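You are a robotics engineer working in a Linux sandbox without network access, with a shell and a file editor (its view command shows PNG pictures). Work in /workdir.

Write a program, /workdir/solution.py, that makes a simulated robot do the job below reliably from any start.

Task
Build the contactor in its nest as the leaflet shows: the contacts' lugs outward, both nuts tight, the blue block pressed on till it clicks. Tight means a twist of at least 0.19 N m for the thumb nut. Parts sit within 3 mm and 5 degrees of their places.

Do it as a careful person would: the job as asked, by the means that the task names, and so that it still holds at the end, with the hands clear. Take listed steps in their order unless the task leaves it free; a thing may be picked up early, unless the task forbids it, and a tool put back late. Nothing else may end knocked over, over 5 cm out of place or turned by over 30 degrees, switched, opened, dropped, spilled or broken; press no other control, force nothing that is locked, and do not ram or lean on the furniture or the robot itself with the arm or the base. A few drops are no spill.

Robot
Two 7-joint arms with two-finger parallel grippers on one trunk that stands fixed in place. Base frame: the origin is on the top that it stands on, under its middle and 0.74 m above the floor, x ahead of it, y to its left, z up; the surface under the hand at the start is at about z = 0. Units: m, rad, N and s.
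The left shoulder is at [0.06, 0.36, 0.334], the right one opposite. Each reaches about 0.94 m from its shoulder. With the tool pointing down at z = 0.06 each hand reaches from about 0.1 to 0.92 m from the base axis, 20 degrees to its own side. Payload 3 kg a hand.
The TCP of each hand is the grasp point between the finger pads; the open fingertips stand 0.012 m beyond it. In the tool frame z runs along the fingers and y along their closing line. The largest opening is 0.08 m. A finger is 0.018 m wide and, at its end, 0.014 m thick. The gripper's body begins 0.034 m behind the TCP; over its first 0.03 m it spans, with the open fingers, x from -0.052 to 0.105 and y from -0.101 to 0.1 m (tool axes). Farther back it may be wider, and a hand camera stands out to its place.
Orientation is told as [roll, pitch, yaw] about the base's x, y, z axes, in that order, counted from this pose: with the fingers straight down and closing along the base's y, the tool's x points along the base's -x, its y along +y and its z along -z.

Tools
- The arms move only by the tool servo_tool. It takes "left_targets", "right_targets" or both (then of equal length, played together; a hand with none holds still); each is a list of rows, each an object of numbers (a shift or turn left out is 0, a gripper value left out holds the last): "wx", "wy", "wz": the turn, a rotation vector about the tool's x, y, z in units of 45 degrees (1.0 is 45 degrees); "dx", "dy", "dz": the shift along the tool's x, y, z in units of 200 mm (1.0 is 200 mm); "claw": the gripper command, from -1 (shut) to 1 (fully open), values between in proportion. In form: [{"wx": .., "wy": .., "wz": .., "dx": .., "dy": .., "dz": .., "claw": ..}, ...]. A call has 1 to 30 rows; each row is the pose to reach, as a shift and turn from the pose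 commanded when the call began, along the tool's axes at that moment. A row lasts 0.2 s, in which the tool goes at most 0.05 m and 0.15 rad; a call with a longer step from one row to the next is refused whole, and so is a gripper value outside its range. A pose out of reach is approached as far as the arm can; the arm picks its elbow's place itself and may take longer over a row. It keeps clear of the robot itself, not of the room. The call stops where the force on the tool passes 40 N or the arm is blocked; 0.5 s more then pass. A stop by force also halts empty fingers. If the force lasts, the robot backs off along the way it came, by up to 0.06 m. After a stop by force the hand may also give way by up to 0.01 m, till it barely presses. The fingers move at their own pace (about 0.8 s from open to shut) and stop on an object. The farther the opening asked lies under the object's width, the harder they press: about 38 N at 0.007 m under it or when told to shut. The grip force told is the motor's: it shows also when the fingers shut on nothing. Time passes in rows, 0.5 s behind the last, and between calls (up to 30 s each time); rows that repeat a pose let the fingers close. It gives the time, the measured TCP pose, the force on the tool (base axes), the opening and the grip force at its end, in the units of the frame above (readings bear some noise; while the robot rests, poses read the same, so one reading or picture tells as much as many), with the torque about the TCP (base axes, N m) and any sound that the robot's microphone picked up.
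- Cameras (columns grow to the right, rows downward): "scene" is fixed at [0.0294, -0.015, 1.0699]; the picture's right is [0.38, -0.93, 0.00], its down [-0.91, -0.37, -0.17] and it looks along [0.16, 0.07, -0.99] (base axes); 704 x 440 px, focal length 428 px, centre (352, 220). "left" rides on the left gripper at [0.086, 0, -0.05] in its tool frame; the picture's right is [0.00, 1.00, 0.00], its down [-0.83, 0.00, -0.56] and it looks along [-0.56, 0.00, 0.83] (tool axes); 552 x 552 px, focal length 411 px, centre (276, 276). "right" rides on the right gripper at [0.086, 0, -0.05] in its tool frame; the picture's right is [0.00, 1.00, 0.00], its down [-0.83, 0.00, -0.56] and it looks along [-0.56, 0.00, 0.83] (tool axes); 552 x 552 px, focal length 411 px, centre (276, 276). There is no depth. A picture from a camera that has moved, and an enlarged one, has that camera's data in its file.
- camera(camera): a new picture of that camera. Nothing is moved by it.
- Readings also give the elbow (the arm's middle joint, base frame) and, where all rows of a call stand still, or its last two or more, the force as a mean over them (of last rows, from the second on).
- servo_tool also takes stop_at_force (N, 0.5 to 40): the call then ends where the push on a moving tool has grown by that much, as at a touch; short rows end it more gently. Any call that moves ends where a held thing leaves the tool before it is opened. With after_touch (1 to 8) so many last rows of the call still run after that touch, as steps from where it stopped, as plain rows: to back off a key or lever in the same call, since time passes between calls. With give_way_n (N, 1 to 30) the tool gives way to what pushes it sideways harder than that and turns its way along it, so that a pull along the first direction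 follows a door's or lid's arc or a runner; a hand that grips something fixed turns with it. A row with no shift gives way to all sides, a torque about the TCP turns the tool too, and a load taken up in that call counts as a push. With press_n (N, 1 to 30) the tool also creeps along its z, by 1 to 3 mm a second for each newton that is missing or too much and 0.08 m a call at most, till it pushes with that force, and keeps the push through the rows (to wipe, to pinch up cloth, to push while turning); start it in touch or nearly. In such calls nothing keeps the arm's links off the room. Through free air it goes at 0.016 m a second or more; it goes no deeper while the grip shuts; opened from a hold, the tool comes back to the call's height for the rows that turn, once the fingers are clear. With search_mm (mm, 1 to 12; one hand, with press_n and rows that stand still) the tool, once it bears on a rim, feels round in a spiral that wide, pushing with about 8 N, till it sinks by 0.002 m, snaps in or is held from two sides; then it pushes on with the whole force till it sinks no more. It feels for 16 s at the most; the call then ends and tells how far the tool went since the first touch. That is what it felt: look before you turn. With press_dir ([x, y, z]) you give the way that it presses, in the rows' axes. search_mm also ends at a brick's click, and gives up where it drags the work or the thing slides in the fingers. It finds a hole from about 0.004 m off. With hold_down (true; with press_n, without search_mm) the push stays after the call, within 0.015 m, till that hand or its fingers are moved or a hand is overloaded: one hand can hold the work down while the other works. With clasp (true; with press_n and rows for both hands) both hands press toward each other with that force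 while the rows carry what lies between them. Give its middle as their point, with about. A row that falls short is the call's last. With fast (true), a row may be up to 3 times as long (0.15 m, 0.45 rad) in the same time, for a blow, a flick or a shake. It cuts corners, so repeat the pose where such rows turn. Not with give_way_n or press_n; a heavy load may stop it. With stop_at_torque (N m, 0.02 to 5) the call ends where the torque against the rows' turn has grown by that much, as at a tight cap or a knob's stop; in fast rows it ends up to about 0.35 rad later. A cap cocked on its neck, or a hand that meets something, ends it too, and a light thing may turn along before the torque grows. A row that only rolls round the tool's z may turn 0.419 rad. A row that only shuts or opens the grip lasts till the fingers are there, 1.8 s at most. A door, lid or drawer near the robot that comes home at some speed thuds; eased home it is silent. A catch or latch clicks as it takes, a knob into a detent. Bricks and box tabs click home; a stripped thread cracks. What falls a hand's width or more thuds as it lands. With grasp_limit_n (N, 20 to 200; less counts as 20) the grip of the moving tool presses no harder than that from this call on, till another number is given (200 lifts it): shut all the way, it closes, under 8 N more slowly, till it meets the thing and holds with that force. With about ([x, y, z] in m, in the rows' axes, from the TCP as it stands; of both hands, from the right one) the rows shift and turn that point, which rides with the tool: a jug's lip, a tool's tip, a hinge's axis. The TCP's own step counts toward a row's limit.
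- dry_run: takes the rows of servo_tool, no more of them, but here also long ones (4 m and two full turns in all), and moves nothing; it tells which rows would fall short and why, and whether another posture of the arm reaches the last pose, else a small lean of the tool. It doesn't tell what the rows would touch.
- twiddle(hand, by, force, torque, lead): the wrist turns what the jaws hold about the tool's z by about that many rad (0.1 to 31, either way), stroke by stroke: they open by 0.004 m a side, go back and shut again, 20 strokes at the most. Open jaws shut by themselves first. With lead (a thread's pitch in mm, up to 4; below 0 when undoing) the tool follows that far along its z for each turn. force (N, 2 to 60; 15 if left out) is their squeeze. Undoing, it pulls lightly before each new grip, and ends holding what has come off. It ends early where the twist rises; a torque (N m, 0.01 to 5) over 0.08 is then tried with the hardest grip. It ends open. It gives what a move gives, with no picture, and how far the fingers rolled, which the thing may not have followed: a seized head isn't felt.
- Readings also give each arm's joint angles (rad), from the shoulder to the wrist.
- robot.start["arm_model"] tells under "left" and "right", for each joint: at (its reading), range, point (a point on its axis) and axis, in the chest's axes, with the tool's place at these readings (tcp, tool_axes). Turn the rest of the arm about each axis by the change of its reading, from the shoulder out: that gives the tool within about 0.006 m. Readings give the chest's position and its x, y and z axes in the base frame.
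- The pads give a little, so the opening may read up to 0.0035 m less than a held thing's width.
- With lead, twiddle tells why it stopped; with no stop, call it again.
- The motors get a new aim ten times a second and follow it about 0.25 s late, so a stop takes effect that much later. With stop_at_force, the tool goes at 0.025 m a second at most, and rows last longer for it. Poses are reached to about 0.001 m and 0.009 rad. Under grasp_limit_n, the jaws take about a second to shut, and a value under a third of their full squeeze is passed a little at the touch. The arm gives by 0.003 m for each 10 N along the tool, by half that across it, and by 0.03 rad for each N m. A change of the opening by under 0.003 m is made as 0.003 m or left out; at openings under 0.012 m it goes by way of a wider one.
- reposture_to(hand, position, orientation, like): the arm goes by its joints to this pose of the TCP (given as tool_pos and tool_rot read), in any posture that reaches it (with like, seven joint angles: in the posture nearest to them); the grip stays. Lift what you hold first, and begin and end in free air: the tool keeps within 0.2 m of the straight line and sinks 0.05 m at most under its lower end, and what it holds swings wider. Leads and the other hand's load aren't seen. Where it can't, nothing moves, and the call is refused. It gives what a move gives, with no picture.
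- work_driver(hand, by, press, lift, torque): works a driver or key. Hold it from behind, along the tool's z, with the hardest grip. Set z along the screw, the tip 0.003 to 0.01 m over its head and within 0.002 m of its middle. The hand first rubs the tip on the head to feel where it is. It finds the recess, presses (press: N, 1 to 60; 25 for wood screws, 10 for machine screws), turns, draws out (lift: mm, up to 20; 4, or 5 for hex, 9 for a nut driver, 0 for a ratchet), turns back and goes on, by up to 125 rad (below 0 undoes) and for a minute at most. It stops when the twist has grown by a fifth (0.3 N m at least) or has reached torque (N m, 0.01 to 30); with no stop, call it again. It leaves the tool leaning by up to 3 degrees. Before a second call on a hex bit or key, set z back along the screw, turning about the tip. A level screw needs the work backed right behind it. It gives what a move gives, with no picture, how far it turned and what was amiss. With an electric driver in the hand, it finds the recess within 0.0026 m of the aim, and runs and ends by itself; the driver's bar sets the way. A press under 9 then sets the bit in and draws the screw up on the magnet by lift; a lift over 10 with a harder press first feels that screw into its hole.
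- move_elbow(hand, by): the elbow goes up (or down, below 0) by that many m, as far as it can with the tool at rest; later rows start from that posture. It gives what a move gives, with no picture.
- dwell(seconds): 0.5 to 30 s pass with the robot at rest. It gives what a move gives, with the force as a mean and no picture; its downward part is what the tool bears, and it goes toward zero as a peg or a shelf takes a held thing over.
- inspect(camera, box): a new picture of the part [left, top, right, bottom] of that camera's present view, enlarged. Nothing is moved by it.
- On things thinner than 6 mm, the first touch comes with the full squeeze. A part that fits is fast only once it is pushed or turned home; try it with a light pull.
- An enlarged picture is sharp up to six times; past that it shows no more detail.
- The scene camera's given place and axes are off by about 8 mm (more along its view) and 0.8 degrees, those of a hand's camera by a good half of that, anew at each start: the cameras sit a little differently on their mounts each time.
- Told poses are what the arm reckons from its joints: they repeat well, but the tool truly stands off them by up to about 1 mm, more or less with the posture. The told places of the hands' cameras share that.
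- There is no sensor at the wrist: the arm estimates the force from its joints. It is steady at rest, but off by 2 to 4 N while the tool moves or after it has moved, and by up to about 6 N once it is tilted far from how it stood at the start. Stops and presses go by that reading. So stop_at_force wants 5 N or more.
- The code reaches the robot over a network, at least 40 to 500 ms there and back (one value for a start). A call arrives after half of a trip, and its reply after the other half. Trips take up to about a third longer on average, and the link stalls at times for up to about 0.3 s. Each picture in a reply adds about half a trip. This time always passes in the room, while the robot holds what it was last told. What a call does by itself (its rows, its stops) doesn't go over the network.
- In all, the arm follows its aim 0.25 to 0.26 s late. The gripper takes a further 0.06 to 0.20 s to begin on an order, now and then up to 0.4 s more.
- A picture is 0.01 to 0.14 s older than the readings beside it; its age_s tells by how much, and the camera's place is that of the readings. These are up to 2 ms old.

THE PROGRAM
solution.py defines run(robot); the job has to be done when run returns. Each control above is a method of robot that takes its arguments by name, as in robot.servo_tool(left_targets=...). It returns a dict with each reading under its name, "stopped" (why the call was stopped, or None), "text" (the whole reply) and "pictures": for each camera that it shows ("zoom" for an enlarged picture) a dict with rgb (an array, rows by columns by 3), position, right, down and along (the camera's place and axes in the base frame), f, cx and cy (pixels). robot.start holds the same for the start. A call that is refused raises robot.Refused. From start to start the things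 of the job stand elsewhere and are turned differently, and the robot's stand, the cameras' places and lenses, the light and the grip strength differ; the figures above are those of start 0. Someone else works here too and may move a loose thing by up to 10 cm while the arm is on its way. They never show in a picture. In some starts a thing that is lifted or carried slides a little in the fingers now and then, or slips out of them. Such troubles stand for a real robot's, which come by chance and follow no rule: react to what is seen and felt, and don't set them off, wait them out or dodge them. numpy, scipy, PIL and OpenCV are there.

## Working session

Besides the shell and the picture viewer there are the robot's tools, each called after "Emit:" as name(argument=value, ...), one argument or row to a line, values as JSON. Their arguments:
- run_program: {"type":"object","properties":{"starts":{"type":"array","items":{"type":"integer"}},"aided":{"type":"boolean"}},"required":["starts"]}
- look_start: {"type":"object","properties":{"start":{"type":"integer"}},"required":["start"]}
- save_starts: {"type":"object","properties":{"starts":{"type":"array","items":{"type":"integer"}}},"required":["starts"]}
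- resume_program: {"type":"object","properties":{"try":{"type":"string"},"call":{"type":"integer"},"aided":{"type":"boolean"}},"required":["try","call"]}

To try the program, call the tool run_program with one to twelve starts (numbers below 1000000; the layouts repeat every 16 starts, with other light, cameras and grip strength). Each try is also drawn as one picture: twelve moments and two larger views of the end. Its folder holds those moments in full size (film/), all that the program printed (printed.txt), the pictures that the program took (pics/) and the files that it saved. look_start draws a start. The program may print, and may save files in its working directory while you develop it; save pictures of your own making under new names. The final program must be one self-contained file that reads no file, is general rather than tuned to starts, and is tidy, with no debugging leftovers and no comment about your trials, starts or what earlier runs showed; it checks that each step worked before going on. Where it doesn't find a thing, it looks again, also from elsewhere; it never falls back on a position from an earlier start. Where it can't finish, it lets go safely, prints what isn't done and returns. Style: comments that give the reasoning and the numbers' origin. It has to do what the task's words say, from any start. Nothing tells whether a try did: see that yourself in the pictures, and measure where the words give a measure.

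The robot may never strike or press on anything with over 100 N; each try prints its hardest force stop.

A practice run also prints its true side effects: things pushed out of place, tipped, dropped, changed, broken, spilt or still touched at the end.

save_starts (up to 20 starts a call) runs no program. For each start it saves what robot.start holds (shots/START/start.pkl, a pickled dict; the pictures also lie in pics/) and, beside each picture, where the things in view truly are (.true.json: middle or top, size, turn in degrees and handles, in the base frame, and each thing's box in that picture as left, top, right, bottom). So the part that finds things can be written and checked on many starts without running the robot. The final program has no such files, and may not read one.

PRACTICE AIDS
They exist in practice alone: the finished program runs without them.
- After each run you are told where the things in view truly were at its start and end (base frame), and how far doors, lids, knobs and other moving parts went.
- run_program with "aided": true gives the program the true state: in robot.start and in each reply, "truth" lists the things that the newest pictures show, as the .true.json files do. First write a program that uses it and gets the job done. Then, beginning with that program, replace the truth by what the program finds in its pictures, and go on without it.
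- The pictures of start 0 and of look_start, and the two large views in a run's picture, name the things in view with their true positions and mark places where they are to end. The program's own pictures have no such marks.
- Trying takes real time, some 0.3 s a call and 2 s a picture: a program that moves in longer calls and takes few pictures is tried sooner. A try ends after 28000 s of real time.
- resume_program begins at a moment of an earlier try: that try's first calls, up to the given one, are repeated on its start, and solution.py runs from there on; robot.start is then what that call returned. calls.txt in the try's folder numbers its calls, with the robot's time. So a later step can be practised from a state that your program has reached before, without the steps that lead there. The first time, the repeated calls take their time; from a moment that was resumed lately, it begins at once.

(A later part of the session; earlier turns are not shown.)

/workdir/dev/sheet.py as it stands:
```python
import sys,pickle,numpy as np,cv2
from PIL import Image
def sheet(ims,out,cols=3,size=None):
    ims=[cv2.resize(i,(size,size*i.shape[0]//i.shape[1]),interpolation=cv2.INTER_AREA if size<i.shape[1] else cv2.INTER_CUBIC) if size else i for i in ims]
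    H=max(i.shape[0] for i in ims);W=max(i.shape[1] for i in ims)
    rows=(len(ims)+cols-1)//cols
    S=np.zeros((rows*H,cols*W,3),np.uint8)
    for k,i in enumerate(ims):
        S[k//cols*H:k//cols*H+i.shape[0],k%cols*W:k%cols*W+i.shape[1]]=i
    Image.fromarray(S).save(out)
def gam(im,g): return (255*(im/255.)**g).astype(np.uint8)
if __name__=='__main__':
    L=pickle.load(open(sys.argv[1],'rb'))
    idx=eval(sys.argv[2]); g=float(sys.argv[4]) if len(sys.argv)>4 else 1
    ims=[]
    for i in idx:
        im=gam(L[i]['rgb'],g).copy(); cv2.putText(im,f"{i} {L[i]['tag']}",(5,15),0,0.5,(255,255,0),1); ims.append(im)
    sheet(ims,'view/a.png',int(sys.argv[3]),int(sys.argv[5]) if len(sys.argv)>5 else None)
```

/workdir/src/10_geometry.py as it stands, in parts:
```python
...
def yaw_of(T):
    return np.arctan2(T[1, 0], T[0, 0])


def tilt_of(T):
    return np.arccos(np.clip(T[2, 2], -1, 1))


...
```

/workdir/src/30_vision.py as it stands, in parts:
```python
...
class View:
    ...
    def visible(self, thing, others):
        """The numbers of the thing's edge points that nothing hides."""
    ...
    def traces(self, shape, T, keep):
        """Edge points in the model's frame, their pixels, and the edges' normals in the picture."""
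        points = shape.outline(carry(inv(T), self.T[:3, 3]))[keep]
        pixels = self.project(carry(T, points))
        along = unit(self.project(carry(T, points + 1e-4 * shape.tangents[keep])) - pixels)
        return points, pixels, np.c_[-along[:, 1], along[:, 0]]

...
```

View /workdir/start0/pics/000_scene.png

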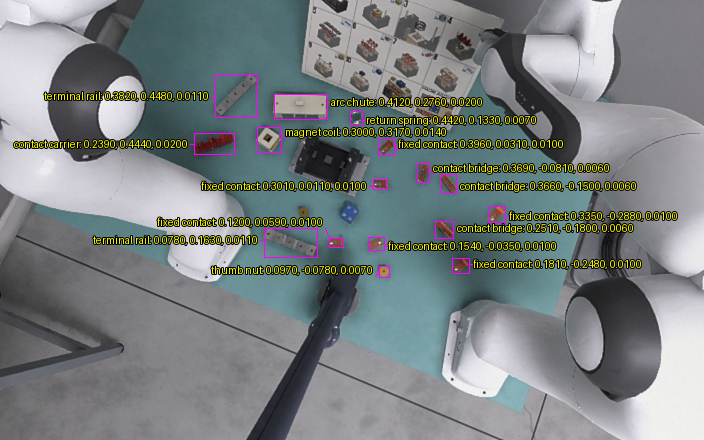

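```bash
cd /workdir; python3 dev/sheet.py runs/009_start5/log.pkl "[0,1,2,3]" 2 1 800; ls runs/009_start5 runs/009_start5/pics | head -40; cat runs/009_start5/printed.txt
```

```text
runs/009_start5:
calls.txt
film
film.png
log.pkl
pics
printed.txt
solution.py

runs/009_start5/pics:
000_left.json
000_left.png
000_right.json
000_right.png
000_scene.json
000_scene.png
009_zoom.json
009_zoom.png
010_zoom.json
010_zoom.png
011_zoom.json
011_zoom.png
012_zoom.json
012_zoom.png
016_zoom.json
016_zoom.png
017_zoom.json
017_zoom.png
018_zoom.json
018_zoom.png
019_zoom.json
019_zoom.png
024_zoom.json
024_zoom.png
025_zoom.json
025_zoom.png
026_zoom.json
026_zoom.png
027_zoom.json
027_zoom.png
[-0.028, -0.454, -0.017, 1.602, -0.009, 1.993, -0.051]
[-0.035, -0.452, -0.012, 1.6, -0.007, 1.991, -0.051]
[-0.073, -0.494, -0.117, 2.197, -0.154, 2.021, -0.183]
[0.11, -0.386, 0.312, 2.098, 0.342, 1.962, 0.412]
[-0.079, -0.496, -0.113, 2.199, -0.159, 2.019, -0.19]
[0.103, -0.382, 0.314, 2.096, 0.347, 1.96, 0.41]
```

View /workdir/view/a.png

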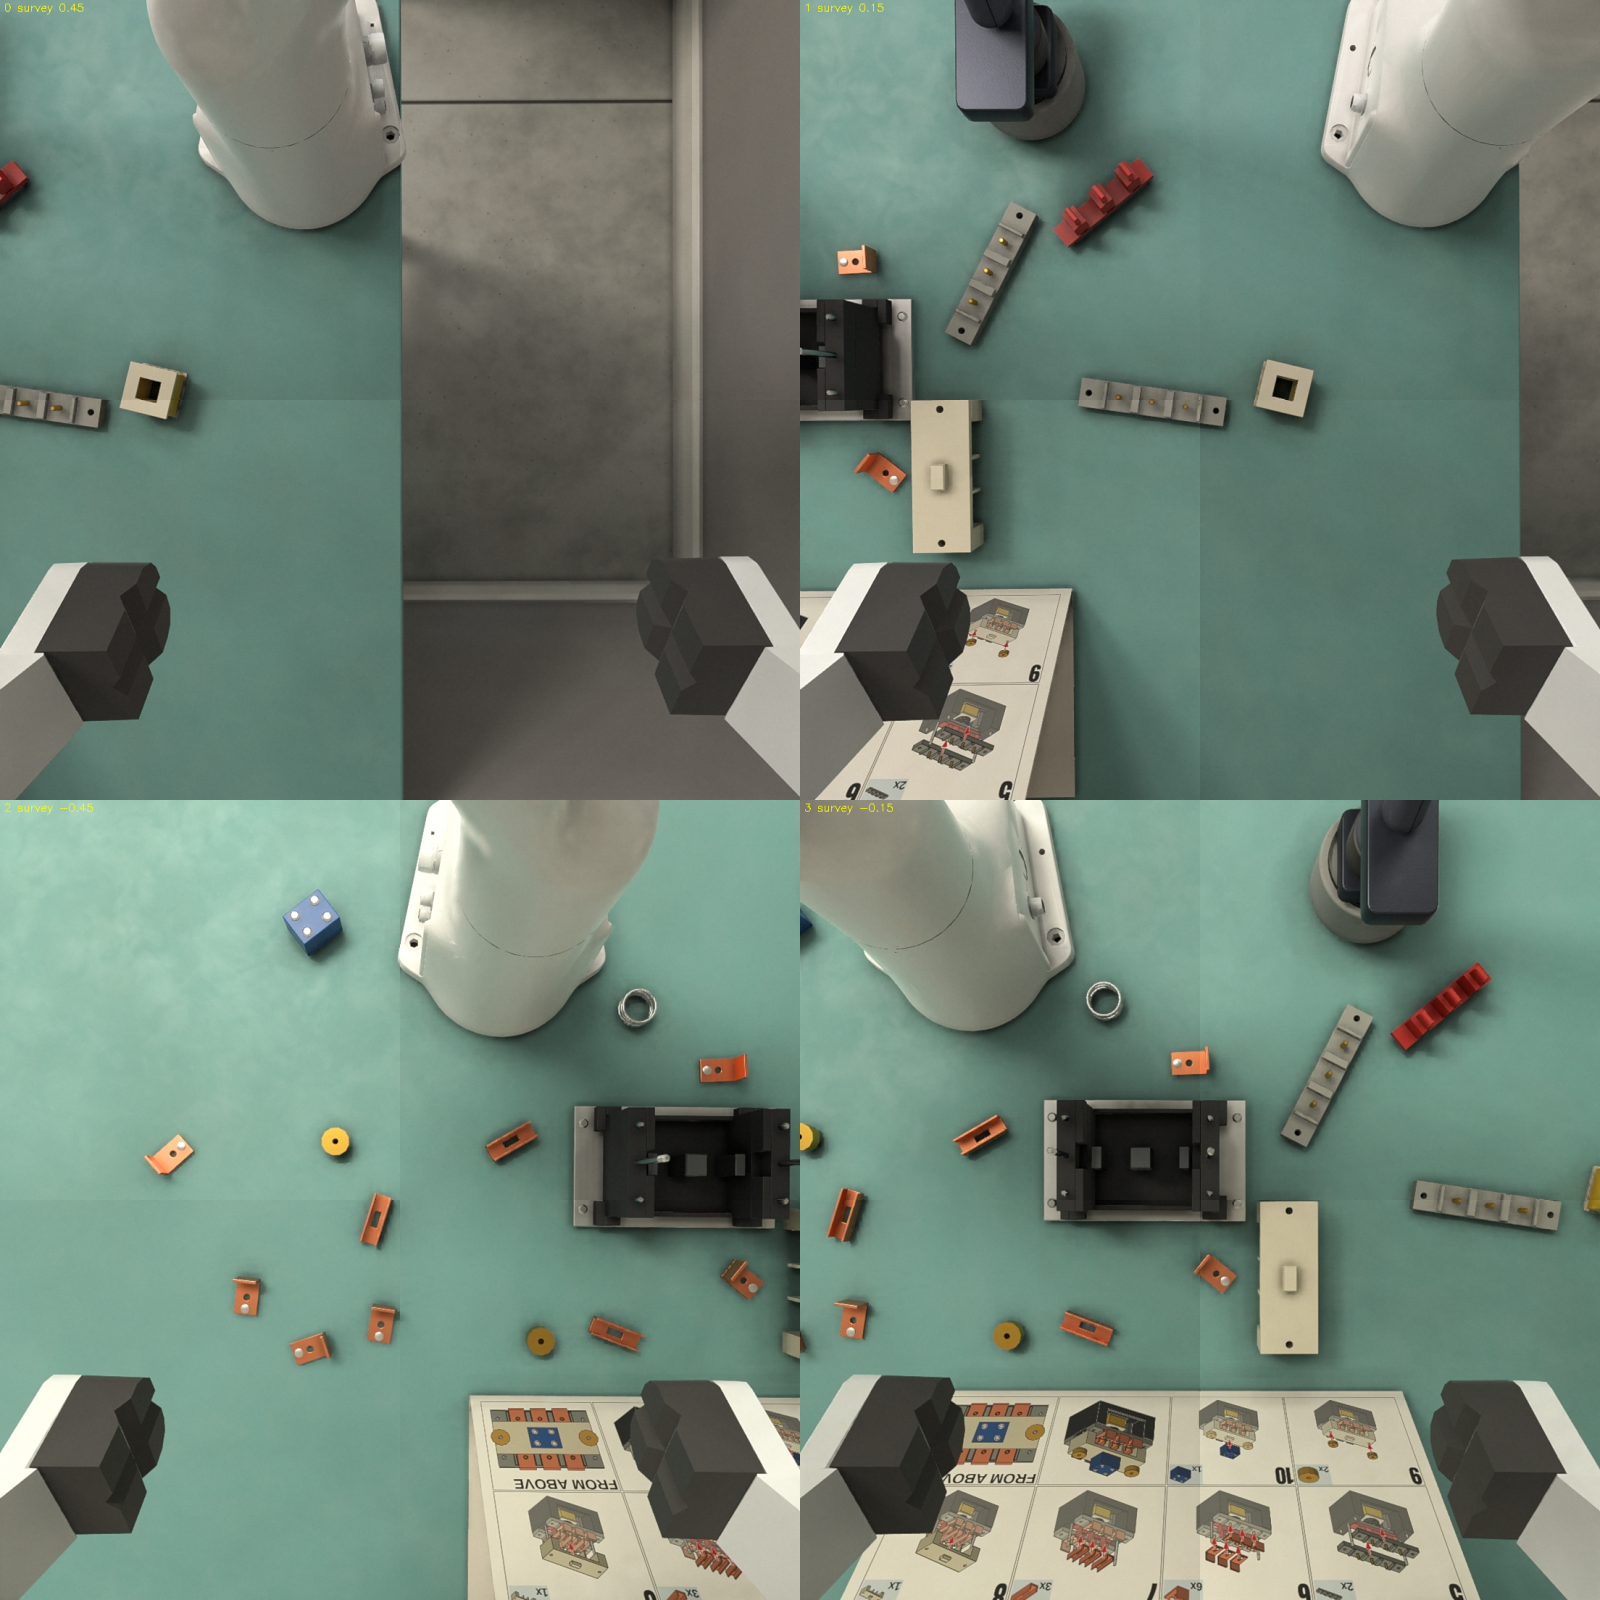

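```bash
cd /workdir; python3 - <<'E'
import pickle,sys
sys.path.insert(0,'dev')
from sheet import *
ims=[p['rgb'] for s in (12,6) for p in pickle.load(open(f'runs/009_start{s}/log.pkl','rb'))]
ims=[ims[i] for i in (2,3,1,0,6,7,5,4)]
sheet(ims,'view/a.png',4,480)
L=pickle.load(open('runs/009_start5/log.pkl','rb'))
print({k:v for k,v in L[0].items() if k!='rgb'})
E
cat runs/009_start5/calls.txt | head -40; cat runs/009_start5/pics/009_zoom.json; cat runs/009_start5/pics/010_zoom.json
```

```text
{'position': array([0.278 , 0.4489, 0.5504]), 'right': array([-0.0038,  1.    , -0.0053]), 'down': array([1.    , 0.0039, 0.0045]), 'along': array([ 0.0046, -0.0053, -1.    ]), 'f': 822.5, 'cx': 552.0, 'cy': 552.0, 'age_s': 0.034, 'tag': 'survey 0.45', 'hand': 'left', 'tool': (array([0.3232, 0.4492, 0.4606]), array([[-0.8292662 , -0.00191197, -0.55885053],
       [ 0.00165853,  0.99998132, -0.00588225],
       [ 0.55885134, -0.00580483, -0.82924754]])), 'q': [-0.073, -0.494, -0.117, 2.197, -0.154, 2.021, -0.183], 'opening': 0.08}
1 1.3 s servo_tool
2 4.3 s reposture_to
3 5.8 s servo_tool
4 8.8 s reposture_to
5 10.9 s servo_tool
6 12.3 s dwell
7 12.6 s inspect
8 13.1 s inspect
9 13.6 s inspect
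10 14.1 s inspect
11 16.5 s servo_tool
12 17.9 s dwell
13 18.2 s inspect
14 18.7 s inspect
15 19.2 s inspect
16 19.7 s inspect
17 21.7 s reposture_to
18 23.9 s servo_tool
19 25.2 s dwell
20 25.5 s inspect
21 26.0 s inspect
22 26.5 s inspect
23 27.0 s inspect
24 29.5 s servo_tool
25 30.8 s dwell
26 31.1 s inspect
27 31.6 s inspect
28 32.1 s inspect
29 32.7 s inspect
30 34.8 s reposture_to
{"position": [0.278, 0.4489, 0.5504], "right": [-0.0038, 1.0, -0.0053], "down": [1.0, 0.0039, 0.0045], "along": [0.0046, -0.0053, -1.0], "f": 822.5, "cx": 552.0, "cy": 552.0, "age_s": 0.034}{"position": [0.278, 0.4489, 0.5504], "right": [-0.0039, 1.0, -0.0053], "down": [1.0, 0.0039, 0.0045], "along": [0.0046, -0.0053, -1.0], "f": 822.5, "cx": 0.0, "cy": 552.0, "age_s": 0.033}
```

View /workdir/view/a.png

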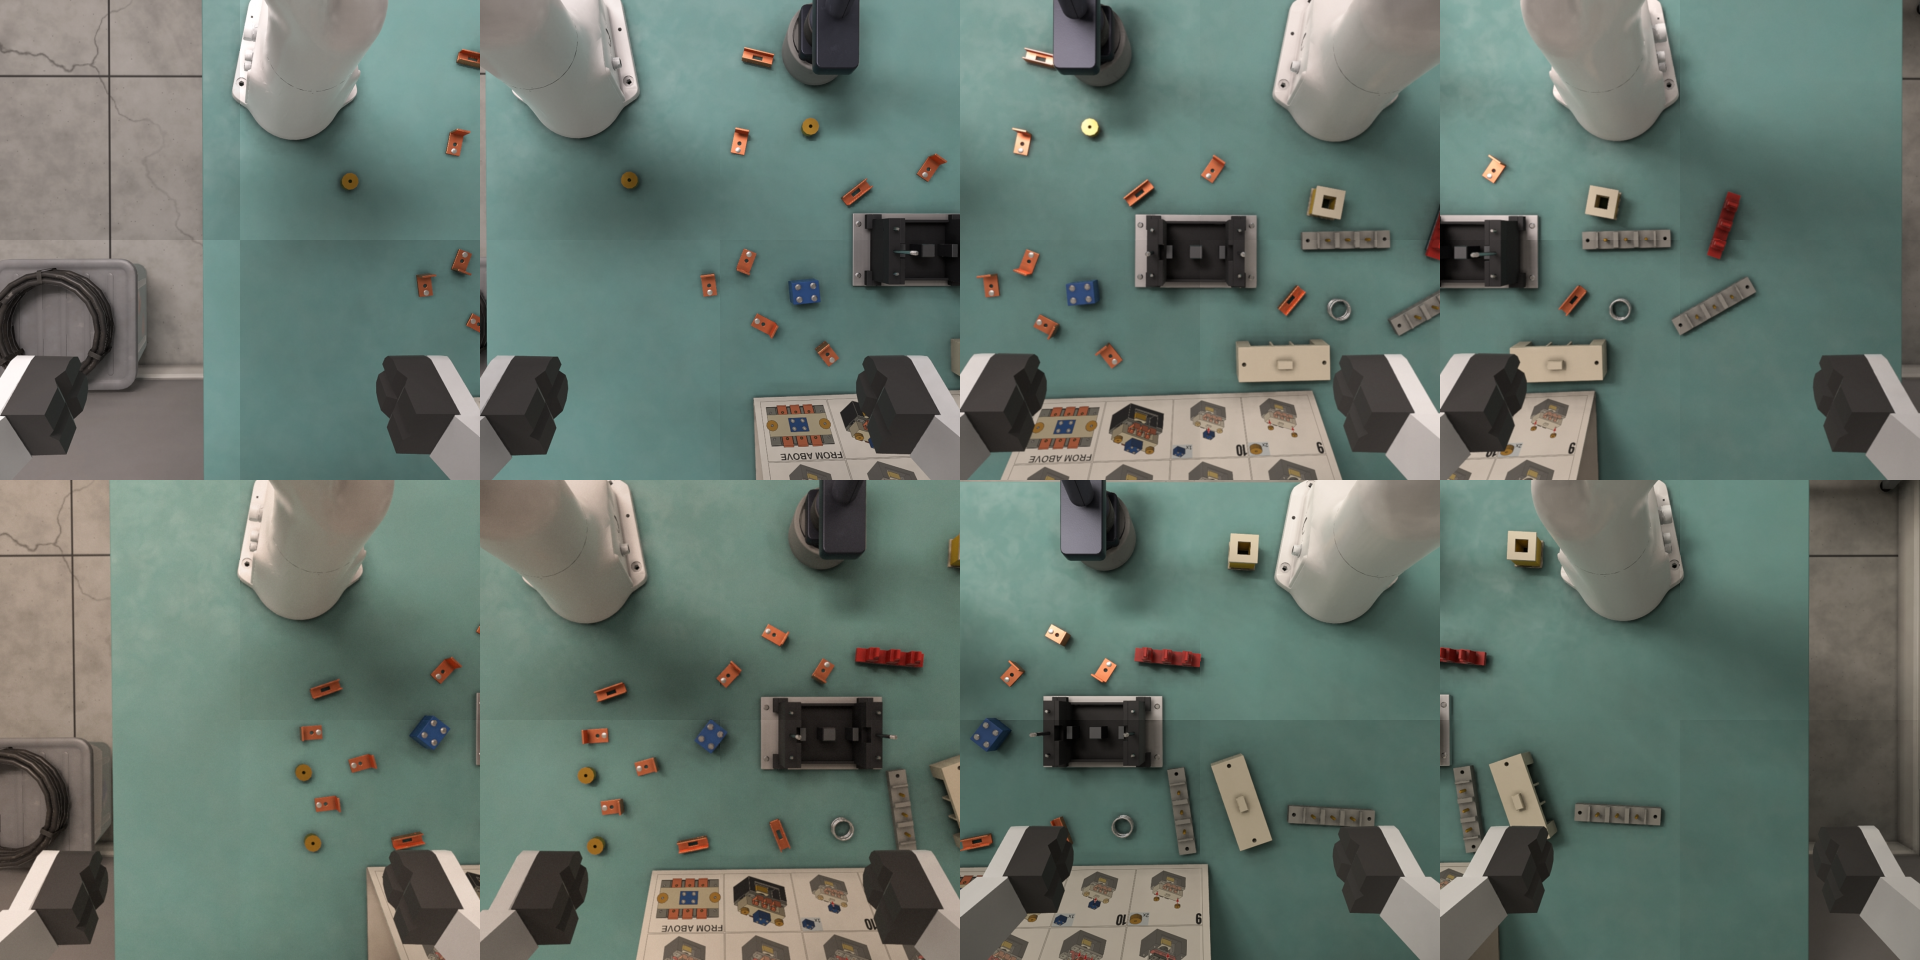

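```bash
cd /workdir; cat dev/e4.py | head -50; cat runs/008_start7/printed.txt | cut -c1-200 | head -70
```

```text
def run(robot):
    np.set_printoptions(precision=2,suppress=True,linewidth=200)
    x=X(robot)
    x.rp('left',[0.3,0.6,0.6],Rz(0.8)@R0); print(x.s['left_joint angles'])
    h='right'
    R=Rz(np.pi/2)@R0
    x.rp(h,[0.3,0.0,0.2],R)
    def cam():
        p=robot.camera(camera=h)['pictures'][h]; C=np.array([p['right'],p['down'],p['along']]).T@CAM_R.T
        return np.array(p['position'])-C@CAM_T,C
    c0,C0=cam(); t0,T0=x.pose(h)
    def rep(tag):
        c,C=cam(); t,T=x.pose(h)
        print(tag,'cam',C0.T@(c-c0)*1000,Rot.from_matrix(C0.T@C).as_rotvec()*1000,'tool',C0.T@(t-t0)*1000,Rot.from_matrix(T0.T@T).as_rotvec()*1000,x.s[h+'_wrist_force'])
    x.up(robot.dwell(seconds=1)); rep('dwell')
    for k,v,n in (('dx',0.0003/0.2,4),('dy',-0.0005/0.2,3),('dx',-0.0003/0.2,4),('wx',0.002/0.785,3),('wz',0.003/0.785,2),('dz',0.01/0.2,3),('dz',-0.03/0.2,1),('dz',0,2),('dx',0.04/0.2,1),('dx',-0.04/0.2,1),('dz',0,1)):
        for i in range(n):
            x.up(robot.servo_tool(right_targets=[{k:v}])); rep(k+str(round(v,4)))
    def row(p,R):
        p0,Q=x.pose(h); d=Q.T@(np.array(p)-p0); w=Rot.from_matrix(Q.T@R).as_rotvec()
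        r=dict(zip(('dx','dy','dz'),map(float,d/0.2))); r.update(zip(('wx','wy','wz'),map(float,w/(np.pi/4)))); return r
    for az in (-46,-10,-80):
      u=np.array([np.cos(np.radians(az)),np.sin(np.radians(az)),0])
      for yaw in (0,90,180):
        for lean in (0,20,40):
            t=np.cross([0,0,1],u); R=Rot.from_rotvec(t*np.radians(lean)).as_matrix()@Rz(np.radians(az+180-yaw))@R0
            if yaw==90 and lean: continue
            base=np.array([0.06,0.36,0.014])
            r=robot.dry_run(right_targets=[row(base+0.3*u+[0,0,0.15],R),row(base+0.3*u,R),row(base+0.05*u,R)])
            print(az,yaw,lean,r['text'][:260])
[-0.833, -0.585, 0.028, 1.937, 0.016, 1.789, -0.002]
dwell cam [ 0.09 -0.33 -0.02] [-0.48 -0.22  1.77] tool [ 0.2 -0.6 -0.2] [-1.01 -2.01  3.99] [0.5, 1.8, 1.8]
dx0.0015 cam [ 0.09 -0.32 -0.02] [-0.53 -0.22  1.69] tool [ 0.2 -0.6 -0.1] [-1.01 -2.01  3.99] [0.7, 1.8, 1.8]
dx0.0015 cam [ 1.08 -0.03 -0.13] [-0.48 -0.36  1.72] tool [ 1.1 -0.5 -0.1] [-1.01 -2.01  3.99] [1.3, 1.8, 1.7]
dx0.0015 cam [ 1.09 -0.03 -0.11] [-0.48 -0.22  1.72] tool [ 1.1 -0.4 -0.1] [-1.01 -2.01  3.99] [1.3, 1.8, 1.6]
dx0.0015 cam [ 1.09 -0.03 -0.11] [-0.48 -0.22  1.72] tool [ 1.1 -0.4 -0.1] [-1.01 -2.01  3.99] [1.3, 1.8, 1.6]
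dy-0.0025 cam [ 1.08 -0.95  0.06] [-0.18 -0.5   1.81] tool [ 1.4 -1.4 -0.1] [-1.01 -2.01  3.99] [0.8, 2.0, 1.5]
dy-0.0025 cam [ 1.08 -0.96 -0.04] [-0.14 -0.5   1.84] tool [ 1.4 -1.4 -0.2] [-1.01 -2.01  3.99] [0.8, 2.0, 1.6]
dy-0.0025 cam [ 1.67 -1.96 -0.13] [-0.29 -0.45  1.95] tool [ 1.4 -2.2 -0. ] [-1.01 -2.01  3.99] [0.7, 1.4, 1.4]
dx-0.0015 cam [ 1.67 -1.85 -0.13] [-0.21 -0.45  1.85] tool [ 1.4 -2.1 -0. ] [-1.01 -2.01  3.99] [0.7, 1.3, 1.4]
dx-0.0015 cam [ 1.67 -1.85 -0.13] [-0.21 -0.45  1.85] tool [ 1.4 -2.1 -0. ] [-1.01 -2.01  3.99] [0.7, 1.5, 1.4]
dx-0.0015 cam [ 0.49 -2.05  0.28] [-0.06 -0.22  1.8 ] tool [ 0.6 -2.7 -0. ] [-1.01 -2.01  3.99] [0.4, 1.0, 0.8]
dx-0.0015 cam [ 0.49 -2.05  0.18] [-0.06 -0.22  1.8 ] tool [ 0.6 -2.7 -0.1] [-1.01 -2.01  3.99] [0.3, 0.9, 0.8]
wx0.0025 cam [ 0.59 -2.05  0.28] [-0.06 -0.22  1.8 ] tool [ 0.6 -2.7 -0. ] [-1.01 -2.01  3.99] [0.5, 0.9, 0.8]
wx0.0025 cam [ 0.59 -2.09  0.05] [8.3  1.8  2.03] tool [ 0.6 -2.5 -0. ] [ 6.99 -0.99  4.  ] [0.9, 0.6, 0.7]
wx0.0025 cam [ 0.59 -2.06  0.05] [8.22 1.8  1.79] tool [ 0.6 -2.5 -0. ] [ 6.99 -0.99  4.  ] [0.9, 0.6, 0.7]
wz0.0038 cam [ 0.59 -2.07  0.05] [8.19 1.8  1.83] tool [ 0.6 -2.5 -0. ] [ 6.99 -0.99  4.  ] [0.9, 0.6, 0.6]
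wz0.0038 cam [ 0.59 -2.07  0.05] [8.19 1.8  1.83] tool [ 0.6 -2.5 -0. ] [ 6.99 -0.99  4.  ] [0.9, 0.7, 0.6]
dz0.05 cam [ 0.15 -2.19  9.94] [7.99 1.66 1.89] tool [ 0.07 -2.72  9.99] [6.98 1.01 4.  ] [0.4, 0.1, 1.5]
dz0.05 cam [ 0.34 -2.35 19.67] [8.34 2.02 2.01] tool [ 0.63 -2.75 19.5 ] [ 6.99 -0.99  4.  ] [1.0, 1.4, 0.7]
dz0.05 cam [ 0.09 -2.09 29.86] [8.21 1.94 1.29] tool [ 0.2  -2.77 30.09] [6.98 1.01 4.  ] [0.7, 0.5, 0.8]
dz-0.15 cam [ 0.6  -1.97  0.06] [8.11 1.94 1.87] tool [ 0.9 -2.3 -0. ] [ 6.99 -0.99  4.  ] [0.9, 0.6, -0.3]
dz0 cam [ 0.5  -2.07  0.08] [8.31 2.08 1.77] tool [ 0.7 -2.5  0.1] [ 6.99 -0.99  4.  ] [0.9, 0.6, -0.2]
dz0 cam [ 0.5  -2.07  0.08] [8.31 2.08 1.77] tool [ 0.7 -2.4  0.1] [ 6.99 -0.99  4.  ] [0.9, 0.6, -0.2]
dx0.2 cam [40.05 -1.25 -0.27] [8.34 1.11 1.73] tool [40.2  -2.09 -0.47] [ 9.   -3.99  2.01] [1.1, 1.0, 0.5]
dx-0.2 cam [ 0.07 -1.5  -0.25] [ 8.94 -0.47  2.95] tool [ 0.6 -2.1  0.6] [6.98 3.01 4.  ] [1.2, 1.0, 1.0]
dz0 cam [ 0.24 -1.51 -0.21] [ 9.03 -1.22  3.03] tool [ 0.4 -2.1 -0.4] [ 8.99 -3.99  4.01] [1.0, 1.2, 0.5]
-46 0 0 right hand would fall short: row 3 (row 3: the arm would meet the other arm; short by 0.108 m and 0.0 rad; no clear posture reaches the last pose from here)
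-46 0 20 right hand would fall short: row 3 (row 3: the arm would meet the robot's body; short by 0.089 m and 0.0 rad; no clear posture reaches the last pose from here)
-46 0 40 right hand would fall short: row 3 (row 3: the arm would meet the robot's body; short by 0.066 m and 0.0 rad; no clear posture reaches the last pose from here)
-46 90 0 right hand would fall short: row 3 (row 3: the arm would meet the robot's body; short by 0.159 m and 0.0 rad; no clear posture reaches the last pose from here)
-46 180 0 right hand would fall short: row 3 (row 3: the arm would meet the robot's body; short by 0.164 m and 0.0 rad; no clear posture reaches the last pose from here)
-46 180 20 right hand would fall short: row 3 (row 3: the arm would meet the robot's body; short by 0.134 m and 0.0 rad; no clear posture reaches the last pose from here)
-46 180 40 right hand would fall short: row 3 (row 3: the arm would meet the robot's body; short by 0.097 m and 0.0 rad; no clear posture reaches the last pose from here)
-10 0 0 right hand would fall short: row 3 (row 3: the arm would meet the robot's body; short by 0.104 m and 0.0 rad; no clear posture reaches the last pose from here)
-10 0 20 right hand would fall short: row 3 (row 3: the arm would meet the other arm; short by 0.103 m and 0.0 rad; no clear posture reaches the last pose from here)
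-10 0 40 right hand would fall short: row 3 (row 3: the arm would meet the robot's body; short by 0.064 m and 0.0 rad; no clear posture reaches the last pose from here)
-10 90 0 right hand would fall short: row 3 (row 3: the arm would meet the robot's body; short by 0.156 m and 0.0 rad; no clear posture reaches the last pose from here)
-10 180 0 right hand would fall short: row 3 (row 3: the arm would meet the robot's body; short by 0.161 m and 0.0 rad; no clear posture reaches the last pose from here)
-10 180 20 right hand would fall short: row 3 (row 3: the arm would meet the robot's body; short by 0.132 m and 0.0 rad; no clear posture reaches the last pose from here)
-10 180 40 right hand would fall short: row 3 (row 3: the arm would meet the robot's body; short by 0.094 m and 0.0 rad; no clear posture reaches the last pose from here)
-80 0 0 right hand would fall short: row 3 (row 3: the arm would meet the robot's body; short by 0.106 m and 0.0 rad; no clear posture reaches the last pose from here)
-80 0 20 right hand would fall short: row 2, 3 (row 2: the arm would meet the robot's body; short by 0.055 m and 0.0 rad; no clear posture reaches the last pose from here)
-80 0 40 right hand would fall short: row 2, 3 (row 2: the arm would meet the robot's body; short by 0.067 m and 0.0 rad; no clear posture reaches the last pose from here)
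-80 90 0 right hand would fall short: row 3 (row 3: the arm would meet the robot's body; short by 0.159 m and 0.0 rad; no clear posture reaches the last pose from here)
-80 180 0 right hand would fall short: row 1, 2, 3 (row 1: the arm would meet the robot's body; short by 0.018 m and 0.262 rad; no clear posture reaches the last pose from here)
-80 180 20 right hand would fall short: row 2, 3 (row 2: the arm would meet the robot's body; short by 0.056 m and 0.0 rad; no clear posture reaches the last pose from here)
-80 180 40 right hand would fall short: row 2, 3 (row 2: the arm would meet the robot's body; short by 0.067 m and 0.0 rad; no clear posture reaches the last pose from here)
```

```bash
cd /workdir; python3 - <<'E'
import pickle,numpy as np,json
from scipy.spatial.transform import Rotation as Rot
np.set_printoptions(precision=4,suppress=True,linewidth=200)
for s in range(0,16,2):
    S=pickle.load(open(f'shots/{s}/start.pkl','rb'))
    for h in ('left','right'):
        R=Rot.from_euler('xyz',S[h+'_tool_rot']).as_matrix()@np.diag([-1,1,-1.]); p=np.array(S[h+'_tool_pos']); P=S['pictures'][h]
        print(s,h,p,R.T@(P['position']-p),R.T@P['along'],P['f'],P['rgb'].shape)
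print([k for k in S]); print(json.dumps(S['arm_model']['left'])[:1200])
E
```

```text
0 left [0.5811 0.3613 0.3586] [ 0.0859  0.0019 -0.0501] [-0.5633  0.0004  0.8263] 411.3 (552, 552, 3)
0 right [ 0.5231 -0.1719  0.2759] [ 0.085   0.     -0.0517] [-0.5631  0.0004  0.8264] 411.3 (552, 552, 3)
2 left [0.5988 0.1912 0.303 ] [ 0.0857 -0.0015 -0.0503] [-0.5629 -0.0003  0.8266] 411.3 (552, 552, 3)
2 right [ 0.5783 -0.3116  0.2835] [ 0.0863 -0.0003 -0.0502] [-0.5624  0.0002  0.8269] 411.3 (552, 552, 3)
4 left [0.5766 0.0944 0.2718] [ 0.0847  0.0013 -0.0501] [-0.5618 -0.0005  0.8272] 411.3 (552, 552, 3)
4 right [ 0.5324 -0.2867  0.2634] [ 0.0855 -0.0006 -0.0513] [-0.5614 -0.0012  0.8275] 411.3 (552, 552, 3)
6 left [0.5612 0.0998 0.3254] [ 0.0843 -0.001  -0.0506] [-0.5613  0.0003  0.8276] 411.3 (552, 552, 3)
6 right [ 0.444  -0.3746  0.2668] [ 0.0868 -0.0012 -0.0516] [-0.5612  0.0003  0.8277] 411.3 (552, 552, 3)
8 left [0.631  0.1919 0.3406] [ 0.0856  0.0014 -0.0503] [-0.5628  0.0005  0.8266] 411.3 (552, 552, 3)
8 right [ 0.6945 -0.36    0.2407] [ 0.0855 -0.0002 -0.0516] [-0.5631 -0.0001  0.8265] 411.3 (552, 552, 3)
10 left [0.6508 0.007  0.3214] [ 0.0848  0.0016 -0.0498] [-0.5617 -0.0014  0.8273] 411.3 (552, 552, 3)
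10 right [ 0.5187 -0.4528  0.3164] [ 0.0851 -0.0005 -0.0515] [-0.5617 -0.0013  0.8273] 411.3 (552, 552, 3)
12 left [0.4898 0.4849 0.323 ] [ 0.0871 -0.0014 -0.0502] [-0.5626  0.0008  0.8267] 411.3 (552, 552, 3)
12 right [ 0.6639 -0.0525  0.3254] [ 0.0871  0.0001 -0.0511] [-0.5627  0.0018  0.8267] 411.3 (552, 552, 3)
14 left [0.5663 0.3456 0.298 ] [ 0.0878  0.0003 -0.0501] [-0.5625  0.0002  0.8269] 411.3 (552, 552, 3)
14 right [ 0.574  -0.1038  0.3507] [ 0.0864  0.001  -0.0511] [-0.5623  0.      0.8269] 411.3 (552, 552, 3)
['stopped', 'text', 'time', 'left_tool_pos', 'left_tool_rot', 'left_wrist_force', 'left_ft_torque', 'left_opening', 'left_grasp_force', 'left_joint angles', 'left_elbow', 'right_tool_pos', 'right_tool_rot', 'right_wrist_force', 'right_ft_torque', 'right_opening', 'right_grasp_force', 'right_joint angles', 'right_elbow', 'chest position', 'chest axes', 'pictures', 'arm_model']
{"at": [0.02391, -0.08308, 0.00454, 2.25915, 0.00017, 0.96674, 0.0288], "range": [[-2.86234, 2.86234], [-1.72788, 1.72788], [-2.86234, 2.86234], [0.10472, 3.03687], [-2.86234, 2.86234], [-0.57596, 3.12414], [-3.64774, 2.07694]], "point": [[0.06, 0.36, 0.0], [0.06, 0.36, 0.0], [0.0338, 0.3606, 0.3149], [0.116, 0.3583, 0.3218], [0.4786, 0.348, 0.1711], [0.4786, 0.348, 0.1711], [0.5664, 0.3456, 0.064]], "axis": [[0.0, 0.0, -1.0], [0.024, 0.9997, 0.0], [0.0829, -0.002, -0.9966], [0.0284, 0.9996, 0.0004], [-0.822, 0.0232, 0.569], [0.0284, 0.9996, 0.0003], [0.0013, -0.0003, 1.0]], "slides": [false, false, false, false, false, false, false], "tcp": [0.5663, 0.3456, -0.036], "tool_axes": [[-1.0, -0.0004, 0.0013], [-0.0004, 1.0, 0.0003], [-0.0013, 0.0003, -1.0]]}
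```

```bash
cd /workdir; cat > dev/build.sh <<'E'
#!/bin/bash
# usage: build.sh [extra dev file appended]
cd /workdir
cat src/*.py > build/core.py
cat build/core.py "$@" > solution.py
python3 -m py_compile solution.py && wc -l solution.py
E
chmod +x dev/build.sh; mkdir -p build; cat > dev/h.py <<'E'
# dev helper: loads the current sources
import glob,sys,pickle,json,time,os
sys.path.insert(0,'/workdir/dev')
for _f in sorted(glob.glob('/workdir/src/*.py')): exec(compile(open(_f).read(),_f,'exec'))
from sheet import sheet,gam
from PIL import Image
np.set_printoptions(precision=3,suppress=True,linewidth=200)
def loadpic(path):
    p=json.load(open(path[:-4]+'.json')); p['rgb']=np.array(Image.open(path).convert('RGB')); return p
def draw(view,things,others=(),im=None,k=1,col=(255,0,255)):
    if im is None: im=cv2.resize(gam(view.rgb,0.7),None,fx=k,fy=k,interpolation=cv2.INTER_CUBIC)
    for t in things:
        keep=view.visible(t,[*things,*others])
        if len(keep):
            _,px,_=view.traces(t.shape,t.T,keep)
            for p in ((px+0.5)*k-0.5).round().astype(int):
                if 0<=p[0]<im.shape[1] and 0<=p[1]<im.shape[0]: im[p[1],p[0]]=col
    return im
def pp(T): 
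    return f"({T[0,3]*1e3:.1f},{T[1,3]*1e3:.1f},{T[2,3]*1e3:.1f}) yaw {yaw_of(T)/DEG:.1f} tilt {tilt_of(T)/DEG:.1f}"
E
python3 - <<'E'
exec(open('/workdir/dev/h.py').read())
ims=[]
P=[pickle.load(open(f'runs/009_start{s}/log.pkl','rb'))[i] for s,i in ((5,3),(12,1),(6,3))]
L=pickle.load(open('runs/007_start9/log.pkl','rb')); P+=[L[8],L[14]]
L=pickle.load(open('runs/006_start7/log.pkl','rb')); P+=[L[7]]
for p in P:
    rgb=cv2.GaussianBlur(p['rgb'].astype(np.float32),(0,0),1)+6
    ch=np.log(rgb[...,[0,2]]/rgb[...,1:2])
    g=(ch[...,0]<-0.15)&(abs(ch[...,1]+0.05)<0.2)
    m=np.median(ch[g],0); al=ch@m/(m@m); ac=ch@[m[1],-m[0]]/norm(m)
    print(m,np.percentile(al[g],[1,5,50,95,99]),np.percentile(ac[g],[1,5,50,95,99]))
    ims.append(np.dstack([np.clip(al*170,0,255)]*2+[np.clip(128+ac*600,0,255)]).astype(np.uint8))
sheet(ims,'view/a.png',3,552)
E
```

```text
[-0.273 -0.111] [0.778 0.874 1.003 1.08  1.108] [-0.038 -0.017 -0.001  0.013  0.019]
[-0.231 -0.057] [0.729 0.839 1.    1.086 1.112] [-0.025 -0.013 -0.     0.009  0.013]
[-0.194 -0.104] [0.815 0.864 1.001 1.105 1.14 ] [-0.023 -0.014  0.     0.012  0.017]
[-0.272 -0.03 ] [0.662 0.863 1.    1.08  1.109] [-0.019 -0.012 -0.     0.012  0.018]
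[-0.262 -0.04 ] [0.703 0.873 1.001 1.105 1.14 ] [-0.055 -0.029 -0.     0.019  0.025]
[-0.309  0.027] [0.875 0.924 1.    1.069 1.09 ] [-0.011 -0.008  0.     0.009  0.012]
```

View /workdir/view/a.png

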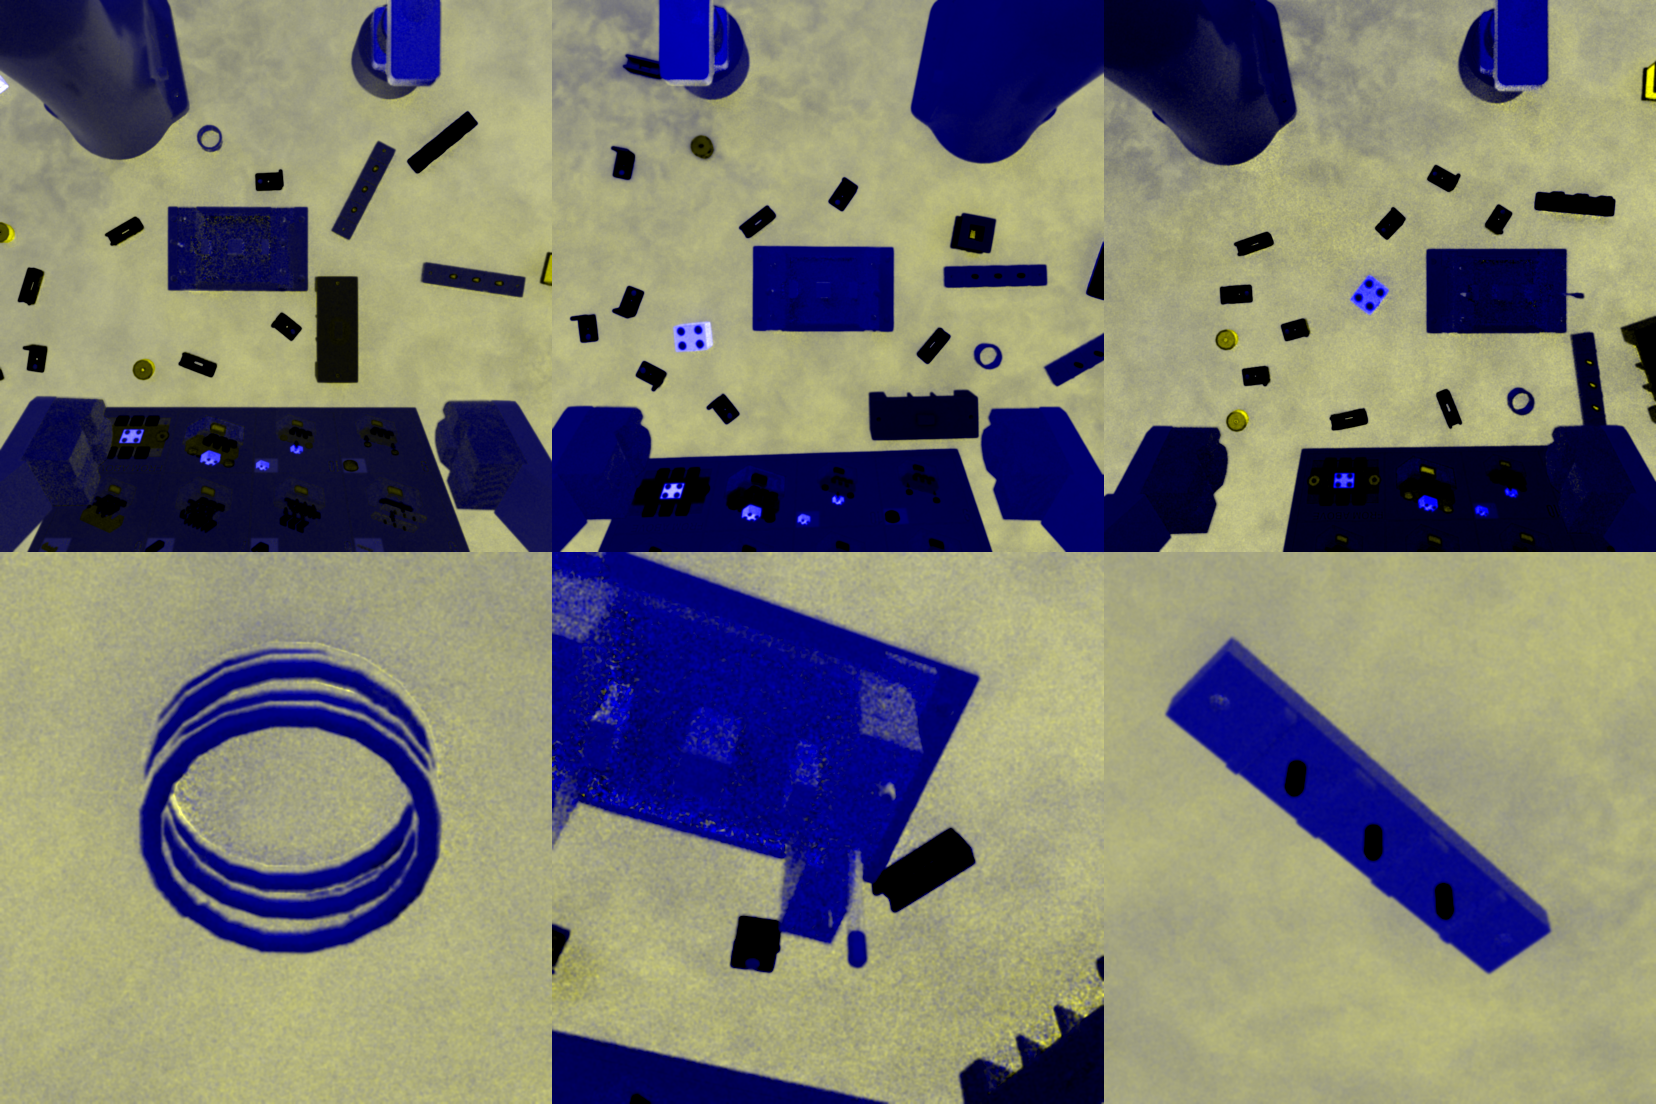

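```bash
cd /workdir; python3 - <<'E'
exec(open('/workdir/dev/h.py').read())
L9=pickle.load(open('runs/007_start9/log.pkl','rb')); L7=pickle.load(open('runs/006_start7/log.pkl','rb'))
P=[L7[25],L7[27],L7[28],L9[4],L9[10],L9[12],L7[14],L7[2]]
sheet([gam(p['rgb'],0.8) for p in P],'view/a.png',4,400)
for s in (5,6,12):
    print(s,[t['name'] for t in json.load(open(f'shots/{s}/pics/000_scene.true.json'))['things']][-3:])
import collections
for f in glob.glob('shots/*/pics/000_*.true.json'):
    for t in json.load(open(f))['things']:
        if 'leaf' in t['name'] or 'nest' in t['name'] or 'frame' in t['name']: print(f,t['name'],t['centre'],t['size'],t['yaw'])
E
```

```text
5 ['fixed contact', 'arc chute', 'thumb nut']
6 ['fixed contact', 'arc chute', 'thumb nut']
12 ['fixed contact', 'arc chute', 'thumb nut']
```

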